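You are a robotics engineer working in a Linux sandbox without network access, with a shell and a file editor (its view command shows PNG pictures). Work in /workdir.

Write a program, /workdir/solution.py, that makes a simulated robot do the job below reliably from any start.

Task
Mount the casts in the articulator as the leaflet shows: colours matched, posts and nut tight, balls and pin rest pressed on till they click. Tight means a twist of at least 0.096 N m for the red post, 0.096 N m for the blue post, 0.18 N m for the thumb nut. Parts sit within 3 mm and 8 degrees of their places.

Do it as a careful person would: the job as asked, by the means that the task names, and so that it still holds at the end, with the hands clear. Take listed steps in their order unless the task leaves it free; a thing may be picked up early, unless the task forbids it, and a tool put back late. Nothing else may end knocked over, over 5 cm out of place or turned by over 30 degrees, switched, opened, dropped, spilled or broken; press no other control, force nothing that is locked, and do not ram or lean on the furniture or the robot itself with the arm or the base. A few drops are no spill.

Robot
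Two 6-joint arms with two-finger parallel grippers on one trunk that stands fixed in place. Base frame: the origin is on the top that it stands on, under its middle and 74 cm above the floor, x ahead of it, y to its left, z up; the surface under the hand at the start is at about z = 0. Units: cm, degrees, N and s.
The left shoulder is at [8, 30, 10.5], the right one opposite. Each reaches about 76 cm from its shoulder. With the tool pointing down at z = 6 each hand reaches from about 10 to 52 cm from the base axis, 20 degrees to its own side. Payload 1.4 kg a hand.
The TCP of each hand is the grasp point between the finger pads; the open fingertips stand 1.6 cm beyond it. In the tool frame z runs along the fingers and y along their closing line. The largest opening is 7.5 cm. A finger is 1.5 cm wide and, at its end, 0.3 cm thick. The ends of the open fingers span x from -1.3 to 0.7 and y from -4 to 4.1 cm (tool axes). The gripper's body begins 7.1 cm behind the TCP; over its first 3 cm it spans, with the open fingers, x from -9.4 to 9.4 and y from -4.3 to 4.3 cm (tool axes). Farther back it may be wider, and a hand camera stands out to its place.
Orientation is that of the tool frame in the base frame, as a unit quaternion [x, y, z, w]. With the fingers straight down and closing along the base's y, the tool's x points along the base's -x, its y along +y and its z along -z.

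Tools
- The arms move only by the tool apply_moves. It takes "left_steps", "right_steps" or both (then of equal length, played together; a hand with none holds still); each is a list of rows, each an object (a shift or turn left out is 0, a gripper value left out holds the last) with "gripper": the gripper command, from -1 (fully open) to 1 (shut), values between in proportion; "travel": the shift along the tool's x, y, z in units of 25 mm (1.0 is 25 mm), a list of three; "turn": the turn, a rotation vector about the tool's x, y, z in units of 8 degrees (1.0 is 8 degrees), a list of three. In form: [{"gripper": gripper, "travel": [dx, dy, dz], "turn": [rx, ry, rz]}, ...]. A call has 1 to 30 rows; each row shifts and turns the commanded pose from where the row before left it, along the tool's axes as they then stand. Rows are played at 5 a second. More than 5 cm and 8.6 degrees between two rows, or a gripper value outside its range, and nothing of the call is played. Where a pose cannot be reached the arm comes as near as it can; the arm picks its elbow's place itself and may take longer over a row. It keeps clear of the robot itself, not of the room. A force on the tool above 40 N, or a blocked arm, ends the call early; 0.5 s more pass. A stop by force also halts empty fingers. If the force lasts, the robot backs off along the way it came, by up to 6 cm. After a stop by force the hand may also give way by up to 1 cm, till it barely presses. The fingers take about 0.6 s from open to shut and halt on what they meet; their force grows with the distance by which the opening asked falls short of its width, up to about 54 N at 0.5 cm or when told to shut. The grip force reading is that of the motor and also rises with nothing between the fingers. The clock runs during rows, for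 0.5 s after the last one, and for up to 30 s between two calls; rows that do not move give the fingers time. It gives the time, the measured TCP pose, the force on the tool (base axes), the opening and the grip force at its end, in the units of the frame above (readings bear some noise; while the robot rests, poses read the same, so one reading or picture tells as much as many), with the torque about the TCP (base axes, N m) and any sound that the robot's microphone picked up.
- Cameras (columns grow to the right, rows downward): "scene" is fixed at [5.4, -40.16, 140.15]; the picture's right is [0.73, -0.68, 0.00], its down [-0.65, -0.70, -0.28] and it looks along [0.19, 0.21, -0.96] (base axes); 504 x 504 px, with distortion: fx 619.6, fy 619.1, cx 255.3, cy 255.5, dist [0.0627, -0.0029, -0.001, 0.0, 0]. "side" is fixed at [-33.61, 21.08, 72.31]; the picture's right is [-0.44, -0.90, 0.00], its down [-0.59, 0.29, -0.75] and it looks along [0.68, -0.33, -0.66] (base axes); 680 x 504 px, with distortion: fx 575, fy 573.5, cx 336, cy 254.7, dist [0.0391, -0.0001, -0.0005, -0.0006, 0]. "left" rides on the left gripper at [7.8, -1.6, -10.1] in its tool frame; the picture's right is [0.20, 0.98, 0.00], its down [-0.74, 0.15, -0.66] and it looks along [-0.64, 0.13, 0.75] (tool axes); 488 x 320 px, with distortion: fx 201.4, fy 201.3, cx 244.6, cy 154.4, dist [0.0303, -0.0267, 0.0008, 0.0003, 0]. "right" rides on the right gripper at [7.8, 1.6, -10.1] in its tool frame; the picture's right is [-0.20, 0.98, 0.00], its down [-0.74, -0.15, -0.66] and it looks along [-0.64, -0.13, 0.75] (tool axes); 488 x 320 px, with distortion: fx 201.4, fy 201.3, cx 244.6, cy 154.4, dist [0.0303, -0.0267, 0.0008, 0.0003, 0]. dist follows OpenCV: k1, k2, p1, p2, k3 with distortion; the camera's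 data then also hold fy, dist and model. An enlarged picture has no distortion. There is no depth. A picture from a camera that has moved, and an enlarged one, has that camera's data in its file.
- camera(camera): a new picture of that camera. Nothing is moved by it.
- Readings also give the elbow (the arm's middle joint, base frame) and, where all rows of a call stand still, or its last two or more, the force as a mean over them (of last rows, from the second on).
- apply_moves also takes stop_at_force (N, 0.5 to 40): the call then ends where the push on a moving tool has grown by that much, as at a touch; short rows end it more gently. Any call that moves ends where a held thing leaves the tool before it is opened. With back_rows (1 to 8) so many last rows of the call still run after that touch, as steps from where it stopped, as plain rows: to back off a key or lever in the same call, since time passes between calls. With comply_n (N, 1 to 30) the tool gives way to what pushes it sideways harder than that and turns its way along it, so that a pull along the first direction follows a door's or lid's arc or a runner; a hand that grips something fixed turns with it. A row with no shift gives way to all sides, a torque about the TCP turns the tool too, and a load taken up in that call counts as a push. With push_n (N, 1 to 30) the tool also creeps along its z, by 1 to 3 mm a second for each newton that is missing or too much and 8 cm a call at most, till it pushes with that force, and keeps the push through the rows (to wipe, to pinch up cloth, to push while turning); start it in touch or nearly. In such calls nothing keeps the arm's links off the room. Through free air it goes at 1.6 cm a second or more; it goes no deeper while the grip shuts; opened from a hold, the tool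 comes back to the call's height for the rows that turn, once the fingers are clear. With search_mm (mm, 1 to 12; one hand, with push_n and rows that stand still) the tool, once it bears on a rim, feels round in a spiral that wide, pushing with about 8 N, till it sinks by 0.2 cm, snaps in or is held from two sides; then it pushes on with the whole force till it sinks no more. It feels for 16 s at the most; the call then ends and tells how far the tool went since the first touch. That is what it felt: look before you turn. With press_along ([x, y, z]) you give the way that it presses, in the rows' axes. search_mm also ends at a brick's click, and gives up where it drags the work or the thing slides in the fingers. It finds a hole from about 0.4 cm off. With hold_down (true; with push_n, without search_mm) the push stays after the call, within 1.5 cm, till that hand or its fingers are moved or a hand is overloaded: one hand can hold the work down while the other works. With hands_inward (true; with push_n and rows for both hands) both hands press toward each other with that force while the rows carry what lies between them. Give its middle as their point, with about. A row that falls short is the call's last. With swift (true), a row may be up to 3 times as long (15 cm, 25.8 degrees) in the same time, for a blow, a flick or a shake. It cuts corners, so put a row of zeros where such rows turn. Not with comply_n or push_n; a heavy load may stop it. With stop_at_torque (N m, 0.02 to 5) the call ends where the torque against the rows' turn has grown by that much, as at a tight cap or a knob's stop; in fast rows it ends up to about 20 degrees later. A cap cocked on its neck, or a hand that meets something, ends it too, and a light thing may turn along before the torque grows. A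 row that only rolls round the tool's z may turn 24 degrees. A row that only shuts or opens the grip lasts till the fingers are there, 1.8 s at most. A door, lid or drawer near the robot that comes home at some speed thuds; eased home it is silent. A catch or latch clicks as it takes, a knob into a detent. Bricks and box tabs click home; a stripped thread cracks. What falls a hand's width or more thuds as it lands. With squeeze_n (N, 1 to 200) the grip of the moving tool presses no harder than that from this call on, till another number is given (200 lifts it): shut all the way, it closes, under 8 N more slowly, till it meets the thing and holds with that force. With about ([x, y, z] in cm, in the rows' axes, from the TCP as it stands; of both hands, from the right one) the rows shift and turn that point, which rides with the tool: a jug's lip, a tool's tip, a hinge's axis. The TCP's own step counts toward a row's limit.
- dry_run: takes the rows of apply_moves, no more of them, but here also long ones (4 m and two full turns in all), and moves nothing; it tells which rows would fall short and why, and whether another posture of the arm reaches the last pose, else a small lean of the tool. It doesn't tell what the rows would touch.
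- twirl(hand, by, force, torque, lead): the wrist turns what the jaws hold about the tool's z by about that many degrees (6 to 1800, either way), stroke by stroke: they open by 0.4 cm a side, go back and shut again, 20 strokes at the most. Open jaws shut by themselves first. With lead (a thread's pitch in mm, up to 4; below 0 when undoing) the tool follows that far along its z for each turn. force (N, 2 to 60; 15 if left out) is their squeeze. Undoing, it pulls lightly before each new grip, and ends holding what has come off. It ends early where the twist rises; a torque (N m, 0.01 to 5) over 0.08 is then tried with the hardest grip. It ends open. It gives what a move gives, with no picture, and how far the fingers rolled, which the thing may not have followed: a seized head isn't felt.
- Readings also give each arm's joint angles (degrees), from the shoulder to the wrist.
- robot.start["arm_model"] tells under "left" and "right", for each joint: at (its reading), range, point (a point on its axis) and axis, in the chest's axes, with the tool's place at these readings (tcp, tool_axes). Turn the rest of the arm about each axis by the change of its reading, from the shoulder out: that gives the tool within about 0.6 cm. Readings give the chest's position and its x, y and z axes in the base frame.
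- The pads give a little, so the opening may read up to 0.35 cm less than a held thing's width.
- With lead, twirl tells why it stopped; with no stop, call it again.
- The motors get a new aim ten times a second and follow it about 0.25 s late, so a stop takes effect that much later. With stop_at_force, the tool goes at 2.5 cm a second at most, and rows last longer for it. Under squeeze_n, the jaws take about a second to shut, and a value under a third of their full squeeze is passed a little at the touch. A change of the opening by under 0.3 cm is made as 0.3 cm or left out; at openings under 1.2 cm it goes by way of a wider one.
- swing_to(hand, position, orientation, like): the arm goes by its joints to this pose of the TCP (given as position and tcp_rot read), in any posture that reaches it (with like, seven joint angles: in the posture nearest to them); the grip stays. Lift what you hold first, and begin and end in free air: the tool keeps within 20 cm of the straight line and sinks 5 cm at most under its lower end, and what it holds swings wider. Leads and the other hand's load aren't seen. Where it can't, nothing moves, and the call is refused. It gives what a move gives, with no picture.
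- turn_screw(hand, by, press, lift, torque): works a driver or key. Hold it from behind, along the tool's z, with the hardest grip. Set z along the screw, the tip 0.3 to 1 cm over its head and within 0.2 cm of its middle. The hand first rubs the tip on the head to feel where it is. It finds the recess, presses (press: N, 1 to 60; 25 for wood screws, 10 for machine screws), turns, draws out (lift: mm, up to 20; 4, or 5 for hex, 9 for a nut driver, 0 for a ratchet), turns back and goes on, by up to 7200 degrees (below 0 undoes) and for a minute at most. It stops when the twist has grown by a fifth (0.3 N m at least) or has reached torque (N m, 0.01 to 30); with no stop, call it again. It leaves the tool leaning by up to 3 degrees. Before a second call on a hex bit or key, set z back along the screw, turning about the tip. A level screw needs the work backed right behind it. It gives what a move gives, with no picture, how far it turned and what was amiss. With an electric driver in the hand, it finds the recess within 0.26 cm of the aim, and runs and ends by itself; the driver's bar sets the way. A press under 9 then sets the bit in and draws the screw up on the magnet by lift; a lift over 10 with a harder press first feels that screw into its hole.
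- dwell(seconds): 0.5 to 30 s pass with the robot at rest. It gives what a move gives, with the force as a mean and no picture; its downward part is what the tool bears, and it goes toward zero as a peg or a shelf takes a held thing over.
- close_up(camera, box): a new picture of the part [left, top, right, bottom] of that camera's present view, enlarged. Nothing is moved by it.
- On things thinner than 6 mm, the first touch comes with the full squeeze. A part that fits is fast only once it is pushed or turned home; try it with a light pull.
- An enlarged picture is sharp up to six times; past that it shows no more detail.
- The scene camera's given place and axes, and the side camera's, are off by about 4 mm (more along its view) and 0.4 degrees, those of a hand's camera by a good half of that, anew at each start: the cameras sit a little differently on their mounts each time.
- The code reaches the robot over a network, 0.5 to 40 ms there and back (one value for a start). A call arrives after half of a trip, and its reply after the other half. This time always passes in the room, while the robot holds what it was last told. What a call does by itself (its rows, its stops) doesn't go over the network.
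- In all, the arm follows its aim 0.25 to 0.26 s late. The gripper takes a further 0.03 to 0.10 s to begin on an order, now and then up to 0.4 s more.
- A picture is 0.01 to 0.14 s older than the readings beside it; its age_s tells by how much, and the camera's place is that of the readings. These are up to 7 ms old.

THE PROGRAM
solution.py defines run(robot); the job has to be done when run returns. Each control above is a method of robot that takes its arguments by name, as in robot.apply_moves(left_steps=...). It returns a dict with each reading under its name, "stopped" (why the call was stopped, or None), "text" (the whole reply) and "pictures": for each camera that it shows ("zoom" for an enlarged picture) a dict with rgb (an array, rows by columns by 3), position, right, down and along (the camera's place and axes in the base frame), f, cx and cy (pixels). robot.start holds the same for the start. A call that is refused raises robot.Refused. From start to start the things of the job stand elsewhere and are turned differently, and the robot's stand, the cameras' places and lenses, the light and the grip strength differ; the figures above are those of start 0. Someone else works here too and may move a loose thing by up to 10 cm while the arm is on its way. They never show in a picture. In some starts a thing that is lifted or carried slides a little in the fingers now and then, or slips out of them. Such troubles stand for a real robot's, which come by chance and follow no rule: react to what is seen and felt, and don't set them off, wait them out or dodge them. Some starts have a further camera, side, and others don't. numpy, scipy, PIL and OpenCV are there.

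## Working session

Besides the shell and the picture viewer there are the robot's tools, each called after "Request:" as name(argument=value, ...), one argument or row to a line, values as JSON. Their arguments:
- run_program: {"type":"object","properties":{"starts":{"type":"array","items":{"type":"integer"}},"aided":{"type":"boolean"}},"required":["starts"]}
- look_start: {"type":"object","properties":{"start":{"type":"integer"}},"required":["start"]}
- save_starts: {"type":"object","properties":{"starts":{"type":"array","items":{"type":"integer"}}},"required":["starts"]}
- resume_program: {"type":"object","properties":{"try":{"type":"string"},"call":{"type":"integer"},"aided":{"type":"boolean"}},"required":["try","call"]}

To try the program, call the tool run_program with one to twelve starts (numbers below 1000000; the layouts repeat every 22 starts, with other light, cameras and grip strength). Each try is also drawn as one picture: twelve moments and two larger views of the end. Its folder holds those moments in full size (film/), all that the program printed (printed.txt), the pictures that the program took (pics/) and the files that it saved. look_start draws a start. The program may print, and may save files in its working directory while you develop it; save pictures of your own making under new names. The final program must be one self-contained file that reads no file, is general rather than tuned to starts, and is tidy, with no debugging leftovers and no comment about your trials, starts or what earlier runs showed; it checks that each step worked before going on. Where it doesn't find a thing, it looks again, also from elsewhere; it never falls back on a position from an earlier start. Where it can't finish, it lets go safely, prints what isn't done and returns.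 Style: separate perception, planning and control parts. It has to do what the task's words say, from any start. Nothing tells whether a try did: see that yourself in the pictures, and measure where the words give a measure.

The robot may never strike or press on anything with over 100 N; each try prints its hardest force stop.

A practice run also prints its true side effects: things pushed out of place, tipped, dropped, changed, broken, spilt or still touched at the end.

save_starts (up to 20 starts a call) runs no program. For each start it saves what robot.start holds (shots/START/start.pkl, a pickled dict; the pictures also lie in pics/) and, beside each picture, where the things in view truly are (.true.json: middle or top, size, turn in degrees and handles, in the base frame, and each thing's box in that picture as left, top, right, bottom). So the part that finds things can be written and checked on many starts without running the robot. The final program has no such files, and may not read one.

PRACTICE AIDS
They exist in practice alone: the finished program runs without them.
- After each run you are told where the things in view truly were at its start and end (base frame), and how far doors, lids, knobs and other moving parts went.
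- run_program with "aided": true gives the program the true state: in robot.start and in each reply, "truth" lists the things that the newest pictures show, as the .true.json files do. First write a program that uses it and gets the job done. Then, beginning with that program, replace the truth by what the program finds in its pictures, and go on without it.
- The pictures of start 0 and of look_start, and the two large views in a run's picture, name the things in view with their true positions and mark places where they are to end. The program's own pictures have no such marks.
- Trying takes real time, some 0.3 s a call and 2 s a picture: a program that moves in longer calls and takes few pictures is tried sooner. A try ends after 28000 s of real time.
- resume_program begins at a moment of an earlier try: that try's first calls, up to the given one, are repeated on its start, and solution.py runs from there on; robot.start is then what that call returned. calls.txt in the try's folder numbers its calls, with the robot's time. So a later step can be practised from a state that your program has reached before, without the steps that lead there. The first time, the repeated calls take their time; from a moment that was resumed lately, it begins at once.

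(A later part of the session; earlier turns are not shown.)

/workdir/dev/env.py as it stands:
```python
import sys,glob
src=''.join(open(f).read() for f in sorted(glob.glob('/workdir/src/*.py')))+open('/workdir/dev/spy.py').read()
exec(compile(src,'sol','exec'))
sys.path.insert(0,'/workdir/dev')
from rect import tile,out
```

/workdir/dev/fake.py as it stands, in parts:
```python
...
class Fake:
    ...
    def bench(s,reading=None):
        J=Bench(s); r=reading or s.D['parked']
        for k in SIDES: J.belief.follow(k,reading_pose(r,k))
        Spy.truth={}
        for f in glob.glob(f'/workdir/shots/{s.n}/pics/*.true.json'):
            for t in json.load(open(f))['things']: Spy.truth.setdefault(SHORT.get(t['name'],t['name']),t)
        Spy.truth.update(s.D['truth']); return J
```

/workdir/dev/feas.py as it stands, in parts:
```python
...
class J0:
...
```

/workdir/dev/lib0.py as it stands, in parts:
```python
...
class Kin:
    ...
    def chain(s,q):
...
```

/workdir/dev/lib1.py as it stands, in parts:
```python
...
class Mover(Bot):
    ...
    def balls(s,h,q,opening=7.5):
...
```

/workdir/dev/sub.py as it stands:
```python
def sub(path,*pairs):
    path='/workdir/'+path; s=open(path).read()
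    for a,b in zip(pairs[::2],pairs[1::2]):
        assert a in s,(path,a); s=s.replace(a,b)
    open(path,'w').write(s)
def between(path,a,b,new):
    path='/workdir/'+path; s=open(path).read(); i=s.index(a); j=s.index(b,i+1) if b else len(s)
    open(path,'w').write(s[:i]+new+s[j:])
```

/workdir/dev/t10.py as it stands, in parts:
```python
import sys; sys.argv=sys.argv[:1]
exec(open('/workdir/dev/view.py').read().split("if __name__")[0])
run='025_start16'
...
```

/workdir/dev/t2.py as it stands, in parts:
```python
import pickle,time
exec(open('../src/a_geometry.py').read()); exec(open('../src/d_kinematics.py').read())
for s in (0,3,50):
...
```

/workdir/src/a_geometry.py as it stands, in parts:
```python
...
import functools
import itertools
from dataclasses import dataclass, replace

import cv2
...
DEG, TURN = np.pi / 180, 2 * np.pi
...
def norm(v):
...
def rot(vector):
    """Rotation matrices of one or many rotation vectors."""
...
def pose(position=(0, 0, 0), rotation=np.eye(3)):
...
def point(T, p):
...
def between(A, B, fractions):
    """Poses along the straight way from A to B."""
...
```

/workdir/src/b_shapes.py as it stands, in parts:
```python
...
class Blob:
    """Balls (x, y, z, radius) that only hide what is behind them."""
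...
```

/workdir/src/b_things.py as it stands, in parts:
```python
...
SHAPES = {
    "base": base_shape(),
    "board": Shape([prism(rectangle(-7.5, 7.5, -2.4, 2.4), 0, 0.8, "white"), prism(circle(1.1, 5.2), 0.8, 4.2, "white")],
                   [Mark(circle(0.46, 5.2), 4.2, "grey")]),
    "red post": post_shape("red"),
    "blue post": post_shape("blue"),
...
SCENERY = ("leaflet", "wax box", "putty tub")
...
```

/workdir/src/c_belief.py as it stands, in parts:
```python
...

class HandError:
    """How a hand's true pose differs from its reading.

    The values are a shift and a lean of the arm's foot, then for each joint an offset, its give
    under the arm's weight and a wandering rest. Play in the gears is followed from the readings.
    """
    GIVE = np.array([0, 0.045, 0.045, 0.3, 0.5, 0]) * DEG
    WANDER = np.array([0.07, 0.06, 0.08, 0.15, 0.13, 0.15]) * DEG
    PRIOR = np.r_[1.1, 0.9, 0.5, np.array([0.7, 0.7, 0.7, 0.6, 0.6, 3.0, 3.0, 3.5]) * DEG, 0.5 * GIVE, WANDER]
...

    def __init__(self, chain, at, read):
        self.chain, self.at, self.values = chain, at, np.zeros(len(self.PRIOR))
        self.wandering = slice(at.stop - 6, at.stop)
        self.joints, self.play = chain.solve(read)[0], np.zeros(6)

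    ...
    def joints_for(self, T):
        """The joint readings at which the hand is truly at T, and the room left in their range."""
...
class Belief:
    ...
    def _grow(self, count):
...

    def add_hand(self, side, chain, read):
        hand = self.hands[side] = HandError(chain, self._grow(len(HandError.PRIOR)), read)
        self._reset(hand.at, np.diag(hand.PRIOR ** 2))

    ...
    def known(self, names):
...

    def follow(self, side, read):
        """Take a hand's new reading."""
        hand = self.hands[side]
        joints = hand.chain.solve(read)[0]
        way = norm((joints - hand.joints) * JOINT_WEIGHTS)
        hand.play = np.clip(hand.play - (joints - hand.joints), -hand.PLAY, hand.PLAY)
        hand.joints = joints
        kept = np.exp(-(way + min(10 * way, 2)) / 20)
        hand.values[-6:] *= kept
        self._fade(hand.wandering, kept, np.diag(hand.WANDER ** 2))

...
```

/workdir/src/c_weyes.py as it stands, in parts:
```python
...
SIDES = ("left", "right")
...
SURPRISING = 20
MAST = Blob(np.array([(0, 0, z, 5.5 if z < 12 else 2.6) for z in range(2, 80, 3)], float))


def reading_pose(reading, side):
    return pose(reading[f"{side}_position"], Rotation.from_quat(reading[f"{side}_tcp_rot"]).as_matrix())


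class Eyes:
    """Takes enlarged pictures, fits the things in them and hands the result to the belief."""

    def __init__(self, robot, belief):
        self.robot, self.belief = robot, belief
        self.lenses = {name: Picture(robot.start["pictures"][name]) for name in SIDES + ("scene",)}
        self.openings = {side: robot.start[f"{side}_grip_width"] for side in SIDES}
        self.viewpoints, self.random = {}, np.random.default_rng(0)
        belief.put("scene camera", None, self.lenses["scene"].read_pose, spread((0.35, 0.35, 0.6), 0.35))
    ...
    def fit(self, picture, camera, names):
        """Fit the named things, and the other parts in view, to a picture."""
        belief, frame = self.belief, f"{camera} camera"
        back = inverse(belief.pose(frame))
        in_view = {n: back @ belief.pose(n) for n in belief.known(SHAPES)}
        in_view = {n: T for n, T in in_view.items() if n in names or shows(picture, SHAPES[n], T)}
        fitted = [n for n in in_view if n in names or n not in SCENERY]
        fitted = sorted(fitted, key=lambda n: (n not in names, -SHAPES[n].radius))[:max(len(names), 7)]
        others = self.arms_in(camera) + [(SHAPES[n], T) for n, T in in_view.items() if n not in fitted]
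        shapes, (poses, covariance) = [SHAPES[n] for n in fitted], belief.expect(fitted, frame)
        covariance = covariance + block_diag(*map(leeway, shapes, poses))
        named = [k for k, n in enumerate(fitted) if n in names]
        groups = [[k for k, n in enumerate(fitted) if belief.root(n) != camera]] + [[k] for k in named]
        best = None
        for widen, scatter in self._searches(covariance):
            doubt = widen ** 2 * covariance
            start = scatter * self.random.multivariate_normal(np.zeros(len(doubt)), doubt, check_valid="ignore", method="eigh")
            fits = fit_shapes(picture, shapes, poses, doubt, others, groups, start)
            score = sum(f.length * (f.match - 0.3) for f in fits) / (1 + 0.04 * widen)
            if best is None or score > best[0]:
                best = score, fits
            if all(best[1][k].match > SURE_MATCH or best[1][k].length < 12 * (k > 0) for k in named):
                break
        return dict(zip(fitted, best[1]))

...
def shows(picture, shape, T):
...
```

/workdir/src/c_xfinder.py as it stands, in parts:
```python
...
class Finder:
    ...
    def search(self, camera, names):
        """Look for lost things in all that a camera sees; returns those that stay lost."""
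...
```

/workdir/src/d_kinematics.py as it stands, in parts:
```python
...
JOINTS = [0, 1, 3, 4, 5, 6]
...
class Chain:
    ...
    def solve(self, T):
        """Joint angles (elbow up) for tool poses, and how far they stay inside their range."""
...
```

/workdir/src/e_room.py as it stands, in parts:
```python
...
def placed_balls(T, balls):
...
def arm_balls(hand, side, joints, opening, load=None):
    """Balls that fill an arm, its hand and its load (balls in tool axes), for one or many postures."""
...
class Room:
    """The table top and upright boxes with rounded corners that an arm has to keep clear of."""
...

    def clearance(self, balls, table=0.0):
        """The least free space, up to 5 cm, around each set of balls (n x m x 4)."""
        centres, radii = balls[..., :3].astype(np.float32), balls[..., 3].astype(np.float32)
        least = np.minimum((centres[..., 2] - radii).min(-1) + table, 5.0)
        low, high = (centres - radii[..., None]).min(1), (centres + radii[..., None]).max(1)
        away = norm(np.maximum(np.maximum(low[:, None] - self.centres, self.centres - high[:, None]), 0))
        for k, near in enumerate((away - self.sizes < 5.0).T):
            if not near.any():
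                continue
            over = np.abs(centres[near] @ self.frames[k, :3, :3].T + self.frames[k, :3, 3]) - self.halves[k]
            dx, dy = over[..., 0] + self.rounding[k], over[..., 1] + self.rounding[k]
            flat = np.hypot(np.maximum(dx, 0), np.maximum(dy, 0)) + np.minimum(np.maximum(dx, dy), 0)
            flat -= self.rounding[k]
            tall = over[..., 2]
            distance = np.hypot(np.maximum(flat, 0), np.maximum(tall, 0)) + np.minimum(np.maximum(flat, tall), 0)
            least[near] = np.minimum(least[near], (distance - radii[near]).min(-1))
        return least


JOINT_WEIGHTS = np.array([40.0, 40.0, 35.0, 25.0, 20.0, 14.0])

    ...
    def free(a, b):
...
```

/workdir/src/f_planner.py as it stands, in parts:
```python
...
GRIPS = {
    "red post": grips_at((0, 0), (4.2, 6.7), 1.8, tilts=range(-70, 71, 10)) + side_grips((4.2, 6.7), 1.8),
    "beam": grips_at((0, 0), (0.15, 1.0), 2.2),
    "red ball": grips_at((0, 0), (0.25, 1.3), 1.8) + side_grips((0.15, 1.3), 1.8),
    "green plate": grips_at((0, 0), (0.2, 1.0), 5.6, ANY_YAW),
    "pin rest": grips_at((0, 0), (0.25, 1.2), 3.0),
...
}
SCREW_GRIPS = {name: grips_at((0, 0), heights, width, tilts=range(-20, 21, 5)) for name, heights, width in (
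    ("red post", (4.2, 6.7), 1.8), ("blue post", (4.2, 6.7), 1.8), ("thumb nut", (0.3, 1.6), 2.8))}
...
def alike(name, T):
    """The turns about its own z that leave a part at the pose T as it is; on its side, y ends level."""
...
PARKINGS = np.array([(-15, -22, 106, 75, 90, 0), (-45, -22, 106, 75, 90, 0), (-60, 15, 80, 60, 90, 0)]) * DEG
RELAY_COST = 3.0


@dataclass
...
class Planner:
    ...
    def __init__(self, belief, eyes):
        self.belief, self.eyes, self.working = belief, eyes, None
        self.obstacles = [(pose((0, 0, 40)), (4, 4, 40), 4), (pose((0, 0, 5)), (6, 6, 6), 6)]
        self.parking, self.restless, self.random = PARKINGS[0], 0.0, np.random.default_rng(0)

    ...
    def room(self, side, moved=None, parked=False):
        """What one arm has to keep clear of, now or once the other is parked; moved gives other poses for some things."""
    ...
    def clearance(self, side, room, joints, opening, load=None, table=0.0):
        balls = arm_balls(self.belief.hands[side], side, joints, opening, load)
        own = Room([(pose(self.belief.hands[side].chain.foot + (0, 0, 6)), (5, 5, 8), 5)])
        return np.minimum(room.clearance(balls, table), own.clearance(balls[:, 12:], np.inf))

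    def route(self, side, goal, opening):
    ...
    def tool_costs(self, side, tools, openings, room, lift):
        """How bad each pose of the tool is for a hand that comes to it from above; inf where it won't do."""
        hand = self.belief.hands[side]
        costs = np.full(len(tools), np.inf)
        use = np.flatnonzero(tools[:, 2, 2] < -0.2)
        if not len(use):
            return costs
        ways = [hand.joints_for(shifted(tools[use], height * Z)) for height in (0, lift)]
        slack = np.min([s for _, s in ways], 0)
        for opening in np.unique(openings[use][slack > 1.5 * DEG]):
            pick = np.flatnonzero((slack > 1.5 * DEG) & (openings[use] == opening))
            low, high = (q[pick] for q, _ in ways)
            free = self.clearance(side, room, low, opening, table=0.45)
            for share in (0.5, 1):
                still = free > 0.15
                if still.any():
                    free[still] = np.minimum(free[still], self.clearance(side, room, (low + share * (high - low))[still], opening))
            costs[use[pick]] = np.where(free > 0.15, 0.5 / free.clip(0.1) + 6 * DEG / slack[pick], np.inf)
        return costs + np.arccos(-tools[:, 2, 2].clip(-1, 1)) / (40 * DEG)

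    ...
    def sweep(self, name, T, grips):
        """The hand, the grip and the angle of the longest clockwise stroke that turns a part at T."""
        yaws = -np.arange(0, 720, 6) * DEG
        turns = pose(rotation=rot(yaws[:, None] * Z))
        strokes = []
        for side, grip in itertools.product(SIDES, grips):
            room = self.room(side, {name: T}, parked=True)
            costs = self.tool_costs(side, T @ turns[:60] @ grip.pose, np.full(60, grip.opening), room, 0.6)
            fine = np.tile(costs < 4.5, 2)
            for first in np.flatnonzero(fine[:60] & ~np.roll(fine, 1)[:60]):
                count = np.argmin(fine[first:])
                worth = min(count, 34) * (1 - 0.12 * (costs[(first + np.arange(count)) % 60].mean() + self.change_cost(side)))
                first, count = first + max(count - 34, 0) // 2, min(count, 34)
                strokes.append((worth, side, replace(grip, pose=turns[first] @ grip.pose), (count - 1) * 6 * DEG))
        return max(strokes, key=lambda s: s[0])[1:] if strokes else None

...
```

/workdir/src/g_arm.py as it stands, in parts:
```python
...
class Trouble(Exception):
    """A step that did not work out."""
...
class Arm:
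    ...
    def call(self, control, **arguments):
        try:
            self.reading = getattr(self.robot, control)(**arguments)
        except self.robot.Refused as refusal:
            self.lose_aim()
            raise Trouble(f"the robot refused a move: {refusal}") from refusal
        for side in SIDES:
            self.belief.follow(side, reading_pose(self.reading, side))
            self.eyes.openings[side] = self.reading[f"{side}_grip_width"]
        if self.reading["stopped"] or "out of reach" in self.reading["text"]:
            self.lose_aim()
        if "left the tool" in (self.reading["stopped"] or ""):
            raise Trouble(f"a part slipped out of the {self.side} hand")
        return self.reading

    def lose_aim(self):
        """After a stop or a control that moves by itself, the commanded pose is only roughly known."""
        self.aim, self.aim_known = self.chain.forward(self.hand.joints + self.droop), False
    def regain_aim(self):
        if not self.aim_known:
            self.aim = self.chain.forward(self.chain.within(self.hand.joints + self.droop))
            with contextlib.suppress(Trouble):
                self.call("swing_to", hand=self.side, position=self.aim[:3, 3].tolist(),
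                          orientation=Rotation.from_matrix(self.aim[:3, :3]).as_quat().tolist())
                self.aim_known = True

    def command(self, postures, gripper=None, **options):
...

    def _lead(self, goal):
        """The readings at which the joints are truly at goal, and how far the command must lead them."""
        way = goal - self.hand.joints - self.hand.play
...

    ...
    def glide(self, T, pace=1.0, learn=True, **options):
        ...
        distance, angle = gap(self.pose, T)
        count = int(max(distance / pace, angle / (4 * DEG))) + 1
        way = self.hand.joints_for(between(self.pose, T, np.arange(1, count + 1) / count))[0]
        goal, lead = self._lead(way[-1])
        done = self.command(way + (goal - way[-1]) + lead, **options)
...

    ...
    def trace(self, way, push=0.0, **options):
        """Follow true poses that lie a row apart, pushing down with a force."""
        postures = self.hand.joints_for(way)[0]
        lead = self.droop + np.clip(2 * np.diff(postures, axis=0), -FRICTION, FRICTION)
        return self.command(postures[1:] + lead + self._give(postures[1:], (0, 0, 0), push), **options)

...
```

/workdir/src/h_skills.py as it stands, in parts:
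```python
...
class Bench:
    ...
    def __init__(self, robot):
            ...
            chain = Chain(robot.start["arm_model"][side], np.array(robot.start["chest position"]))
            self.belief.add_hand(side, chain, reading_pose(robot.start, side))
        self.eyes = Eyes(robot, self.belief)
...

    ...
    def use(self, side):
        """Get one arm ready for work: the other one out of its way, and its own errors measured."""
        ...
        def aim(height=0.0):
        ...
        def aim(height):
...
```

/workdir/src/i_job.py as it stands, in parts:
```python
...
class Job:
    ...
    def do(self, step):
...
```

View /workdir/pics/m1.png

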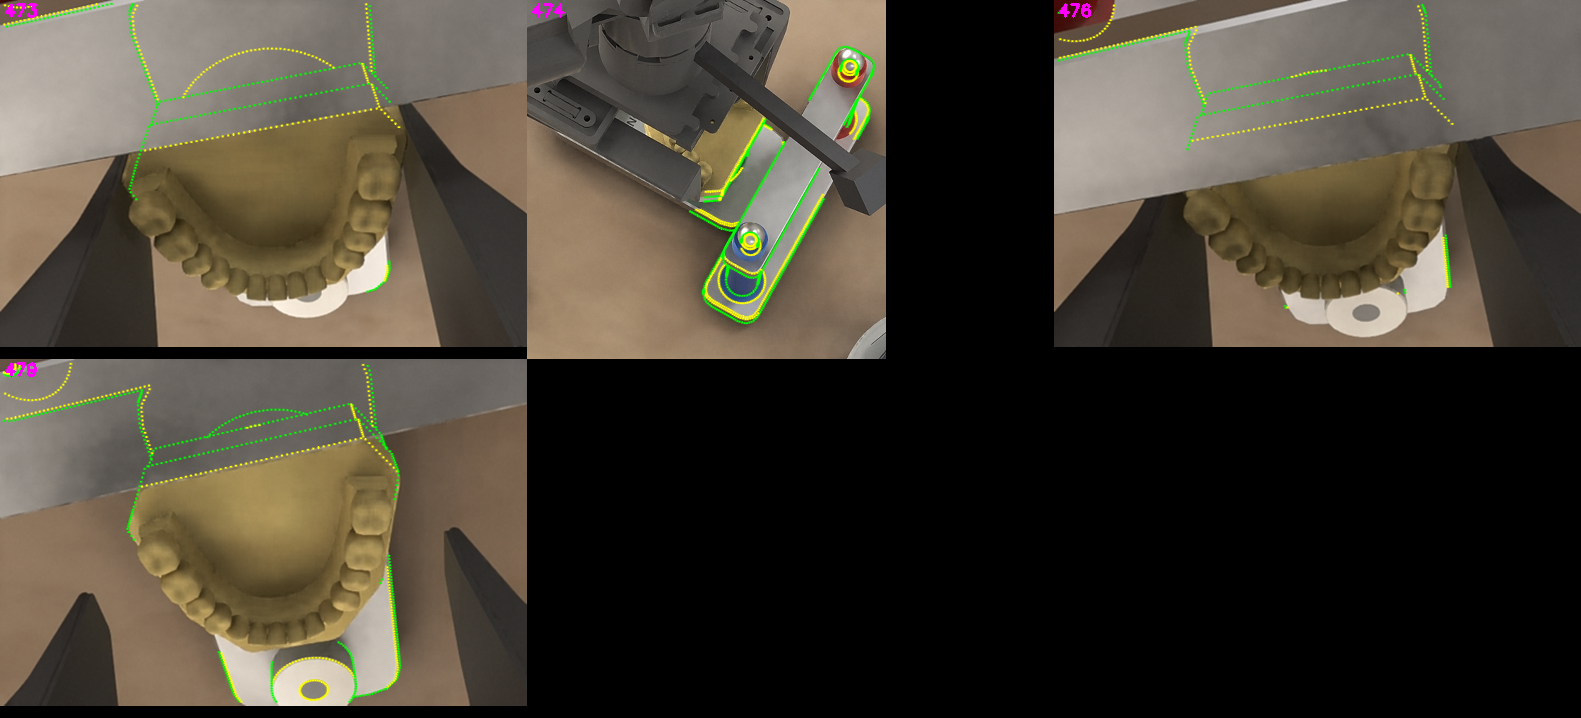

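```bash
cd /workdir && python3 - <<'EOF'
import sys; sys.path.insert(0,'/workdir/dev')
from sub import *
sub('src/c_weyes.py',
"MAST = Blob(np.array([(0, 0, z, 5.5 if z < 12 else 2.6) for z in range(2, 80, 3)], float))",
"MAST_POSE = pose((0, 0, 9), rot(-19 * DEG * Y))\nMAST = Blob(np.array([(0, 0, 2, 5.2), (0, 0, 7, 4.2)] + [(*point(MAST_POSE, k * Z), 2.2) for k in range(0, 90, 2)]))",
"""        in_view = {n: back @ belief.pose(n) for n in belief.known(SHAPES)}
        in_view = {n: T for n, T in in_view.items() if n in names or shows(picture, SHAPES[n], T)}
        fitted = [n for n in in_view if n in names or n not in SCENERY]
""","""        known = {n: back @ belief.pose(n) for n in belief.known(SHAPES)}
        fitted = [n for n, T in known.items() if n in names or n not in SCENERY and shows(picture, SHAPES[n], T)]
""","for n, T in in_view.items() if n not in fitted]","for n, T in known.items() if n not in fitted]")
sub('src/e_room.py',"JOINT_WEIGHTS =",'''class Guard:
    """The robot halts an arm that comes near its own body; this tells how far postures stay from that."""
    FINGER = np.array([(0.1, 0, 0.6, 0.6), (0.1, 0.8, -2.9, 0.8), (-3.5, -0.5, -3.6, 2.2),
                       (-0.2, 1.6, -6.2, 1.2), (-4.4, 0.8, -6.8, 1.9), (-8, 1.2, -6.2, 1.5)])
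    HAND = np.array([(8.6, 1.9, -11.3, 1.3), (7.1, 1.9, -10.3, 1.4), (-7.3, 1.8, -7.3, 2.2), (-7.3, -1.8, -7.3, 2.2),
                     (-4.6, 0, -9.5, 3.7), (-4.6, 0, -14.5, 3), (-4.6, 0, -17.5, 3)])

    def __init__(self, chain, side):
        self.chain, self.hand = chain, self.HAND * (1, 1 if side == "right" else -1, 1, 1)
        self.fixed = Room([(pose(chain.foot), (1.7, 8.8, 4.4), 0.1), (pose(), (1.9, 1.9, 7.2), 1.9),
                           (MAST_POSE @ pose(40 * Z), (0.1, 0.1, 40), 0.1)])
        _, shoulder, elbow, pitch, yaw, _ = chain.points
        self.shoulder = np.array([(*shoulder, 5.0), (*chain.foot[:2], shoulder[2], 4.8)])
        self.upper = np.c_[shoulder + np.outer((0.15, 0.3, 0.45, 0.6), elbow - shoulder), (4.9, 3.9, 4.1, 3.0)]
        self.wrist = np.array([(*pitch, 4.3), (*yaw, 3.7)])

    def clearance(self, joints, opening):
        links = self.chain.links(joints)
        fingers = [(self.FINGER + (0, opening / 2, 0, 0)) * (1, side, 1, 1) for side in (1, -1)]
        hand = placed_balls(links[5] @ self.chain.tool, np.vstack([self.hand, *fingers]))
        arm = np.hstack([placed_balls(links[0], self.shoulder), placed_balls(links[1], self.upper)])[:, None]
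        apart = norm(hand[:, :, None, :3] - arm[..., :3]) - hand[:, :, None, 3] - arm[..., 3]
        fixed = self.fixed.clearance(np.hstack([hand, placed_balls(links[3], self.wrist)]), np.inf, 8.0) - 2.5
        return np.minimum(apart.min((1, 2)), fixed)


JOINT_WEIGHTS =''',
'''    def clearance(self, balls, table=0.0):
        """The least free space, up to 5 cm, around each set of balls (n x m x 4)."""''','''    def clearance(self, balls, table=0.0, most=5.0):
        """The least free space, up to most, around each set of balls (n x m x 4)."""''',
"min(-1) + table, 5.0)","min(-1) + table, most)","self.sizes < 5.0","self.sizes < most")
sub('src/f_planner.py',
"        self.obstacles = [(pose((0, 0, 40)), (4, 4, 40), 4), (pose((0, 0, 5)), (6, 6, 6), 6)]\n",
"        self.guards = {side: Guard(hand.chain, side) for side, hand in belief.hands.items()}\n        self.obstacles = [(MAST_POSE @ pose(45 * Z), (2.6, 2.6, 45), 2.6), (pose(), (5.3, 5.3, 5), 5.3), (pose(), (4.3, 4.3, 11), 4.3)]\n",
"""        own = Room([(pose(self.belief.hands[side].chain.foot + (0, 0, 6)), (5, 5, 8), 5)])
        return np.minimum(room.clearance(balls, table), own.clearance(balls[:, 12:], np.inf))
""","""        guard = self.guards[side].clearance(joints, opening) - 0.5 - self.restless / 3
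        return np.minimum(room.clearance(balls, table), guard)
""",
"""            costs[use[pick]] = np.where(free > 0.15, 0.5 / free.clip(0.1) + 6 * DEG / slack[pick], np.inf)
""","""            hidden = (1 - room.clearance(placed_balls(tools[use[pick]], SIGHT_LINE), np.inf)).clip(0, 1.5)
            costs[use[pick]] = np.where(free > 0.15, 0.5 / free.clip(0.1) + 6 * DEG / slack[pick] + hidden, np.inf)
""",
"RELAY_COST = 3.0\n","RELAY_COST = 3.0\nSIGHT_LINE = np.linspace((7.8, 0, -10, 0), (3.8, 0, -2.5, 0), 6)\n")
sub('src/c_belief.py',
'''    def follow(self, side, read):
        """Take a hand's new reading."""
        hand = self.hands[side]
        joints = hand.chain.solve(read)[0]
''','''    def follow(self, side, reading):
        """Take a hand's new reading."""
        hand = self.hands[side]
        joints = read_joints(hand.chain, reading, side)
''',
"def __init__(self, chain, at, read):","def __init__(self, chain, at, joints):","chain.solve(read)[0], np.zeros(6)","joints, np.zeros(6)",
"""    def add_hand(self, side, chain, read):
        hand = self.hands[side] = HandError(chain, self._grow(len(HandError.PRIOR)), read)""","""    def add_hand(self, side, chain, reading):
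        hand = self.hands[side] = HandError(chain, self._grow(len(HandError.PRIOR)), read_joints(chain, reading, side))""",
"class HandError:",'''def reading_pose(reading, side):
    return pose(reading[f"{side}_position"], Rotation.from_quat(reading[f"{side}_tcp_rot"]).as_matrix())


def read_joints(chain, reading, side):
    """An arm's joint angles; the tool's pose tells them more finely than their own readings do."""
    rough, fine = np.array(reading[f"{side}_joint angles"])[JOINTS] * DEG, chain.solve(reading_pose(reading, side))[0]
    return fine if np.abs(fine - rough).max() < 4 * DEG else rough


class HandError:''')
between('src/c_weyes.py','def reading_pose','class Eyes','')
sub('src/h_skills.py',"add_hand(side, chain, reading_pose(robot.start, side))","add_hand(side, chain, robot.start)")
sub('dev/fake.py',"follow(k,reading_pose(r,k))","follow(k,r)")
sub('src/g_arm.py',"self.belief.follow(side, reading_pose(self.reading, side))","self.belief.follow(side, self.reading)",
"""            raise Trouble(f"a part slipped out of the {self.side} hand")
""","""            raise Trouble(f"a part slipped out of the {self.side} hand")
        short = re.search(r"short by ([\\d.]+) cm and ([\\d.]+) deg", self.reading["text"])
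        if short and ("would meet" in self.reading["text"] or float(short[1]) > 1 or float(short[2]) > 4):
            raise Trouble(f"the {self.side} arm fell {short[0]}rees")
""",
"""                          orientation=Rotation.from_matrix(self.aim[:3, :3]).as_quat().tolist())""",
"""                          orientation=Rotation.from_matrix(self.aim[:3, :3]).as_quat().tolist(),
                          like=self.reading[f"{self.side}_joint angles"])""",
"""        way = self.hand.joints_for(between(self.pose, T, np.arange(1, count + 1) / count))[0]
""","""        way = self._postures(between(self.pose, T, np.arange(1, count + 1) / count))
""",
"        postures = self.hand.joints_for(way)[0]\n","        postures = self._postures(way)\n",
"    def _lead(self, goal):",'''    def _postures(self, way):
        """The postures for true poses that lead on from here in small steps."""
        postures, slack = self.hand.joints_for(way)
        if slack.min() < -5 * DEG or np.abs(np.diff(postures, axis=0, prepend=[self.hand.joints])).max() > 25 * DEG:
            raise Trouble(f"the {self.side} arm does not reach there")
        return postures

    def _lead(self, goal):''')
sub('src/a_geometry.py',"import itertools\n","import itertools\nimport re\n")
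EOF
python3 dev/lint.py; cat dev/feas.py; cd dev; time python3 feas.py 2>&1 | cut -c1-260
```

```text
attr? close_up 866
attr? close_up 870
attr? Refused 2005
long lines 35 of 2621
from env import *
class R0:
    def __init__(s,n): s.start=pickle.load(open(f'/workdir/shots/{n}/start.pkl','rb'))
class J0:
    def __init__(s,n):
        Spy.truth={}; r=R0(n); s.belief=b=Belief(); st=r.start
        for k in SIDES: b.add_hand(k,Chain(st['arm_model'][k],np.array(st['chest position'])),reading_pose(st,k))
        s.eyes=Eyes(r,b); s.finder=Finder(b,s.eyes); s.planner=Planner(b,s.eyes); seed_from_truth(s,n)
LAY=[0,1,2,3,4,5,50,51]+list(range(8,22))
if __name__=='__main__':
  for n in ([int(a) for a in sys.argv[1:]] or LAY):
    J=J0(n); b=J.belief; B=b.pose('base'); row=[]; t=time.time()
    for s in STEPS:
        G=B@pose(s.seat)
        row.append(''.join(w[0] for w in s.name.split())+':')
        for k in range(4):
            try: l=J.planner.next_leg(s,G)
            except Trouble: row[-1]+='---- '+str(b.pose(s.name)[:2,3].round()); break
            row[-1]+=f'{l.side[0]}{l.cost:.0f}'+('(skew%.0f)'%(l.grip.skew/DEG) if l.grip.skew else '')+('(P%.0f)'%(J.planner.parking[0]/DEG) if J.planner.parking[0]<-.3 else '')+'+'*(not l.last)
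            J.planner.working=l.side
            if l.last: break
            b.put(s.name,None,l.goal,spread(.1,1))
        b.put(s.name,'base',pose(s.seat),spread(.1,1))
        if s.turns:
            w=J.planner.with_any_parking(lambda:J.planner.sweep(s.name,shifted(G,s.rest*Z),SCREW_GRIPS[s.name])); row[-1]+='/SWEEP----' if w is None else '/%s%.0f'%(w[0][0],w[2]/DEG)
        if s.pressed and J.planner.with_any_parking(lambda:J.planner.approach(s.name,PRESSES[s.name])) is None: row[-1]+='/PRESS----'
    print(n,B[:2,3].round(),round(yaw_of(B)/DEG),' '.join(row),'%.0fs'%(time.time()-t),flush=True)
Traceback (most recent call last):
  File "/workdir/dev/feas.py", line 12, in <module>
    J=J0(n); b=J.belief; B=b.pose('base'); row=[]; t=time.time()
  File "/workdir/dev/feas.py", line 7, in __init__
    for k in SIDES: b.add_hand(k,Chain(st['arm_model'][k],np.array(st['chest position'])),reading_pose(st,k))
                    ~~~~~~~~~~^^^^^^^^^^^^^^^^^^^^^^^^^^^^^^^^^^^^^^^^^^^^^^^^^^^^^^^^^^^^^^^^^^^^^^^^^^^^^^^
  File "sol", line 506, in add_hand
  File "sol", line 432, in read_joints
IndexError: only integers, slices (`:`), ellipsis (`...`), numpy.newaxis (`None`) and integer or boolean arrays are valid indices
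real	0m0.433s
user	0m0.561s
sys	0m0.048s
```

```bash
cd /workdir; sed -i 's/,reading_pose(st,k))/,st)/' dev/feas.py && cd dev && (python3 feas.py 0 1 2 3 4 5 50 51 8 9 10 > /tmp/f1 2>&1 & python3 feas.py 11 12 13 14 15 16 17 18 19 20 21 > /tmp/f2 2>&1; wait); cat /tmp/f1 /tmp/f2 | cut -c1-230
```

```text
0 [ 28. -14.] 133 bp:r2/r198 rp:r2/r198 b:r2 bb:r2(skew10)(P-60)+l5 rb:r5 gp:r4 pr:r3 lc:r6 wb:r5 uc:r3 op:r3 ua:l2+r3 ip:r4 tn:r4/r198 4s
1 [32. -1.] 96 bp:l2/l198 rp:l2/l198 b:l3 bb:l5 rb:r3+r5 gp:r4 pr:l3 lc:r4 wb:r4 uc:r3 op:r3 ua:l5 ip:l4 tn:r3/r156 5s
2 [35.  8.] -137 bp:l3/l198 rp:l3/l198 b:l6 bb:l3+r5 rb:l5 gp:r2+r4 pr:l4 lc:l5 wb:r4+l5 uc:l3 op:l3 ua:l4 ip:l4 tn:l3/l168 5s
3 [39. 12.] -14 bp:l3/l198 rp:l3/l198 b:l3 bb:l5 rb:l5 gp:l2+l3 pr:l5 lc:l5 wb:r2+l4 uc:l4 op:l3 ua:l4+l5 ip:l4 tn:l3/l162 5s
4 [27. 24.] 176 bp:l2/l198 rp:l3/l198 b:l3 bb:l2(skew-10)+l7 rb:r6 gp:l5 pr:l4 lc:l2+l5 wb:l2+l4 uc:l3 op:l2 ua:l4+l4 ip:l4 tn:l3/l198 6s
5 [24. 12.] -169 bp:l2/l198 rp:l2/l198 b:l2 bb:l5 rb:r5 gp:r2+r3 pr:l4 lc:r4 wb:r2+r5 uc:l4 op:l3 ua:l2+l5 ip:l4 tn:l3/l198 6s
50 [35. 21.] -139 bp:l2/l198 rp:l3/l198 b:l3 bb:l5 rb:l6 gp:l4 pr:l3 lc:l2+l5 wb:l5 uc:l2 op:l2 ua:l6 ip:l4 tn:l3/l198 5s
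51 [ 31. -10.] 39 bp:r2/r198 rp:r2/r198 b:r3 bb:r3+r5 rb:r5 gp:r4 pr:l4 lc:r6 wb:r5 uc:r4 op:r3 ua:l3 ip:r4 tn:r3/r198 6s
8 [34.  8.] 111 bp:l3/l198 rp:l3/l198 b:l3 bb:l5 rb:r5 gp:l4 pr:l5 lc:l5 wb:l7 uc:l3 op:l3 ua:l4+r3 ip:l4 tn:r3/l198 4s
9 [22. 26.] 140 bp:l3/l48 rp:l2/l198 b:l2 bb:r7 rb:r6 gp:r2+l4 pr:l4 lc:l5 wb:l2+l4 uc:l3 op:l4 ua:l3+l6 ip:l4 tn:l3/l198 4s
10 [36. 11.] 145 bp:l2/l198 rp:l3/l198 b:l3 bb:l5 rb:l3+l5 gp:l4 pr:l3 lc:r4 wb:r3+l4 uc:l3 op:l3 ua:l5+r3 ip:l4 tn:l3/l198 7s
11 [35. 14.] 76 bp:l2/l198 rp:l2/l198 b:l2 bb:l5 rb:r5 gp:l4 pr:l3 lc:l2+l4 wb:l4 uc:l3 op:l3 ua:l3+l3 ip:l4 tn:---- [ 12. -22.]/l198 6s
12 [31.  8.] -96 bp:l2/l198 rp:l2/l198 b:l3 bb:l5 rb:l5 gp:r4 pr:l4 lc:r6 wb:r4 uc:r5 op:r3 ua:l4 ip:l4 tn:l3/l192 3s
13 [39. 17.] -93 bp:l3/l198 rp:l2/l198 b:l3 bb:l5 rb:r2+r4 gp:l2+l4 pr:l4 lc:l3+l5 wb:l5 uc:l3 op:l3 ua:l4 ip:l4 tn:l3/l198 8s
14 [30. 17.] -141 bp:l2/l198 rp:l2/l198 b:l3 bb:l7 rb:r5 gp:r4 pr:l5 lc:l5 wb:r2+l5 uc:l3 op:l2 ua:l4 ip:l4 tn:l3/l198 4s
15 [36. 14.] 122 bp:l3/l198 rp:l3/l198 b:l3 bb:l4+r5 rb:r5 gp:l2+r3 pr:l4 lc:l6 wb:l4 uc:l5 op:l4 ua:l2+l4 ip:l4 tn:l4/l192 5s
16 [19. -3.] 102 bp:l2/l198 rp:l2/l198 b:l3 bb:l5 rb:r5 gp:r4 pr:l3 lc:r2+r4 wb:r3 uc:r3 op:r2 ua:l7 ip:l4 tn:r3/r198 5s
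17 [33. 18.] -78 bp:l2/l198 rp:l2/l198 b:l3 bb:l5 rb:l5 gp:l4 pr:l4 lc:r3+l5 wb:r5 uc:r6 op:l3 ua:l4 ip:l4 tn:l3/l198 6s
18 [ 20. -23.] 142 bp:l5(P-60)/SWEEP---- rp:r2/r198 b:r3 bb:l5(P-60) rb:r13 gp:r4 pr:l4 lc:l4+r5 wb:r4 uc:r5+r3 op:r3 ua:l2+r4 ip:r4 tn:r3/r186 6s
19 [17.  7.] -73 bp:l2/l198 rp:l2/l198 b:l2 bb:l2+r5 rb:r5 gp:r4 pr:l4 lc:l2+l5 wb:r5 uc:r3 op:r3 ua:l4 ip:l4 tn:l3/l198 6s
20 [34.  9.] -59 bp:l3/l198 rp:l2/l198 b:l3 bb:l3+l5 rb:l6 gp:l5 pr:l3 lc:l2+l5 wb:l7(P-60) uc:l3 op:l4 ua:l5 ip:l4 tn:r3/l186 8s
21 [37.  8.] 20 bp:l2/l198 rp:l2/l198 b:l3 bb:l5 rb:l6+r5 gp:l4 pr:l4 lc:l5 wb:r5+l4 uc:l3 op:l3 ua:l4 ip:l4 tn:l3/l162 4s
```

```bash
cd /workdir && python3 - <<'EOF'
import sys; sys.path.insert(0,'/workdir/dev')
from sub import *
sub('src/e_room.py',"""        self.fixed = Room([(pose(chain.foot), (1.7, 8.8, 4.4), 0.1), (pose(), (1.9, 1.9, 7.2), 1.9),
                           (MAST_POSE @ pose(40 * Z), (0.1, 0.1, 40), 0.1)])
""","""        feet = [(pose(chain.foot * (1, side, 1)), (1.7, 8.8, 4.4), 0.1) for side in (1, -1)]
        self.fixed = Room(feet + [(pose(), (1.9, 1.9, 7.2), 1.9), (MAST_POSE @ pose(40 * Z), (0.1, 0.1, 40), 0.1)])
""")
sub('src/f_planner.py',"tilts=range(-20, 21, 5)) for name, heights, width in","tilts=(0, 5, -5, 10, -10, 20, -20, 30, -30, 40, -40, 50, -50)) for name, heights, width in","costs < 4.5","costs < 6")
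sub('src/g_arm.py',"                self.aim_known = True\n","                self.aim_known = not self.reading[\"stopped\"]\n")
EOF
cd dev; python3 feas.py 0 9 18 | cut -c1-230; cat > t20.py <<'EOF'
from feas import *
def why(J,name,T,grips,parking=PARKINGS[0],top=4):
    P=J.planner; P.parking=parking
    for side in SIDES:
        G=[(g,tn) for g in grips for tn in alike(name,T)]; tools=np.array([T@tn@g.pose for g,tn in G]); h=J.belief.hands[side]
        q,sl=h.joints_for(tools); op=grips[0].opening
        gd=P.guards[side].clearance(q,op); cl=P.room(side,{name:T},True).clearance(arm_balls(h,side,q,op),.45)
        sc=np.minimum(np.minimum(gd-.5,cl),sl/DEG/5)
        for k in np.argsort(-sc)[:top]: print(side,'guard %.2f room %.2f slack %.1f'%(gd[k],cl[k],sl[k]/DEG),(q[k]/DEG).round(),tools[k][:3,2])
if __name__=='__main__':
    J=J0(11); print({n:J.belief.pose(n)[:2,3].round() for n in SHAPES if norm(J.belief.pose(n)[:2,3]-(12,-22))<20})
    why(J,'thumb nut',J.belief.pose('thumb nut'),GRIPS['thumb nut'])
    why(J,'thumb nut',J.belief.pose('thumb nut'),GRIPS['thumb nut'],PARKINGS[2],2)
EOF
python3 t20.py
```

```text
0 [ 28. -14.] 133 bp:r2/r198 rp:r2/r198 b:r2 bb:r2(skew10)(P-60)+l5 rb:r5 gp:r4 pr:r3 lc:r6 wb:r5 uc:r3 op:r3 ua:l2+r3 ip:r4 tn:r4/r198 5s
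9 [22. 26.] 140 bp:l3/l66 rp:l2/l198 b:l2 bb:r7 rb:r6 gp:r2+l4 pr:l4 lc:l5 wb:l2+l4 uc:l3 op:l4 ua:l3+l6 ip:l4 tn:l3/l198 4s
18 [ 20. -23.] 142 bp:l5(P-60)/l6 rp:r2/r198 b:r3 bb:l5(P-60) rb:r13 gp:r4 pr:l4 lc:l4+r5 wb:r4 uc:r5+r3 op:r3 ua:l2+r4 ip:r4 tn:r3/r186 6s
{'lower cast': array([ 16., -14.]), 'wax bite': array([26., -8.]), 'thumb nut': array([ 12., -22.])}
left guard -0.03 room -0.12 slack 45.4 [ 73.  39.  84.  27.  47. -50.] [-0.54 -0.54 -0.64]
left guard 0.29 room -0.91 slack 0.9 [68. 75. 23. 87. 50. 81.] [-0.62 -0.17 -0.77]
left guard 0.50 room -0.98 slack 36.2 [ 72.  50.  64.  52.  41. -72.] [-0.66 -0.38 -0.64]
left guard -0.50 room -0.44 slack 55.3 [ 75.  33.  96.  10.  57. -32.] [-0.38 -0.66 -0.64]
right guard 0.59 room 0.53 slack 23.0 [ 25.   3. 139.  65.  78.  22.] [-0.5   0.   -0.87]
right guard 0.58 room 0.50 slack 25.7 [ 28.  -8. 143.  62.  81.  27.] [-0.34  0.   -0.94]
right guard 0.73 room 0.06 slack 25.5 [ 43. -28. 150.  58.  90.  28.] [ 0.  0. -1.]
right guard 0.45 room 0.64 slack 27.7 [ 33. -19. 147.  60.  85.  32.] [-0.17  0.   -0.98]
left guard 0.50 room -0.21 slack 36.2 [ 72.  50.  64.  52.  41. -72.] [-0.66 -0.38 -0.64]
left guard -0.03 room -0.03 slack 45.4 [ 73.  39.  84.  27.  47. -50.] [-0.54 -0.54 -0.64]
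right guard 0.59 room 0.53 slack 23.0 [ 25.   3. 139.  65.  78.  22.] [-0.5   0.   -0.87]
right guard 0.58 room 0.50 slack 25.7 [ 28.  -8. 143.  62.  81.  27.] [-0.34  0.   -0.94]
```

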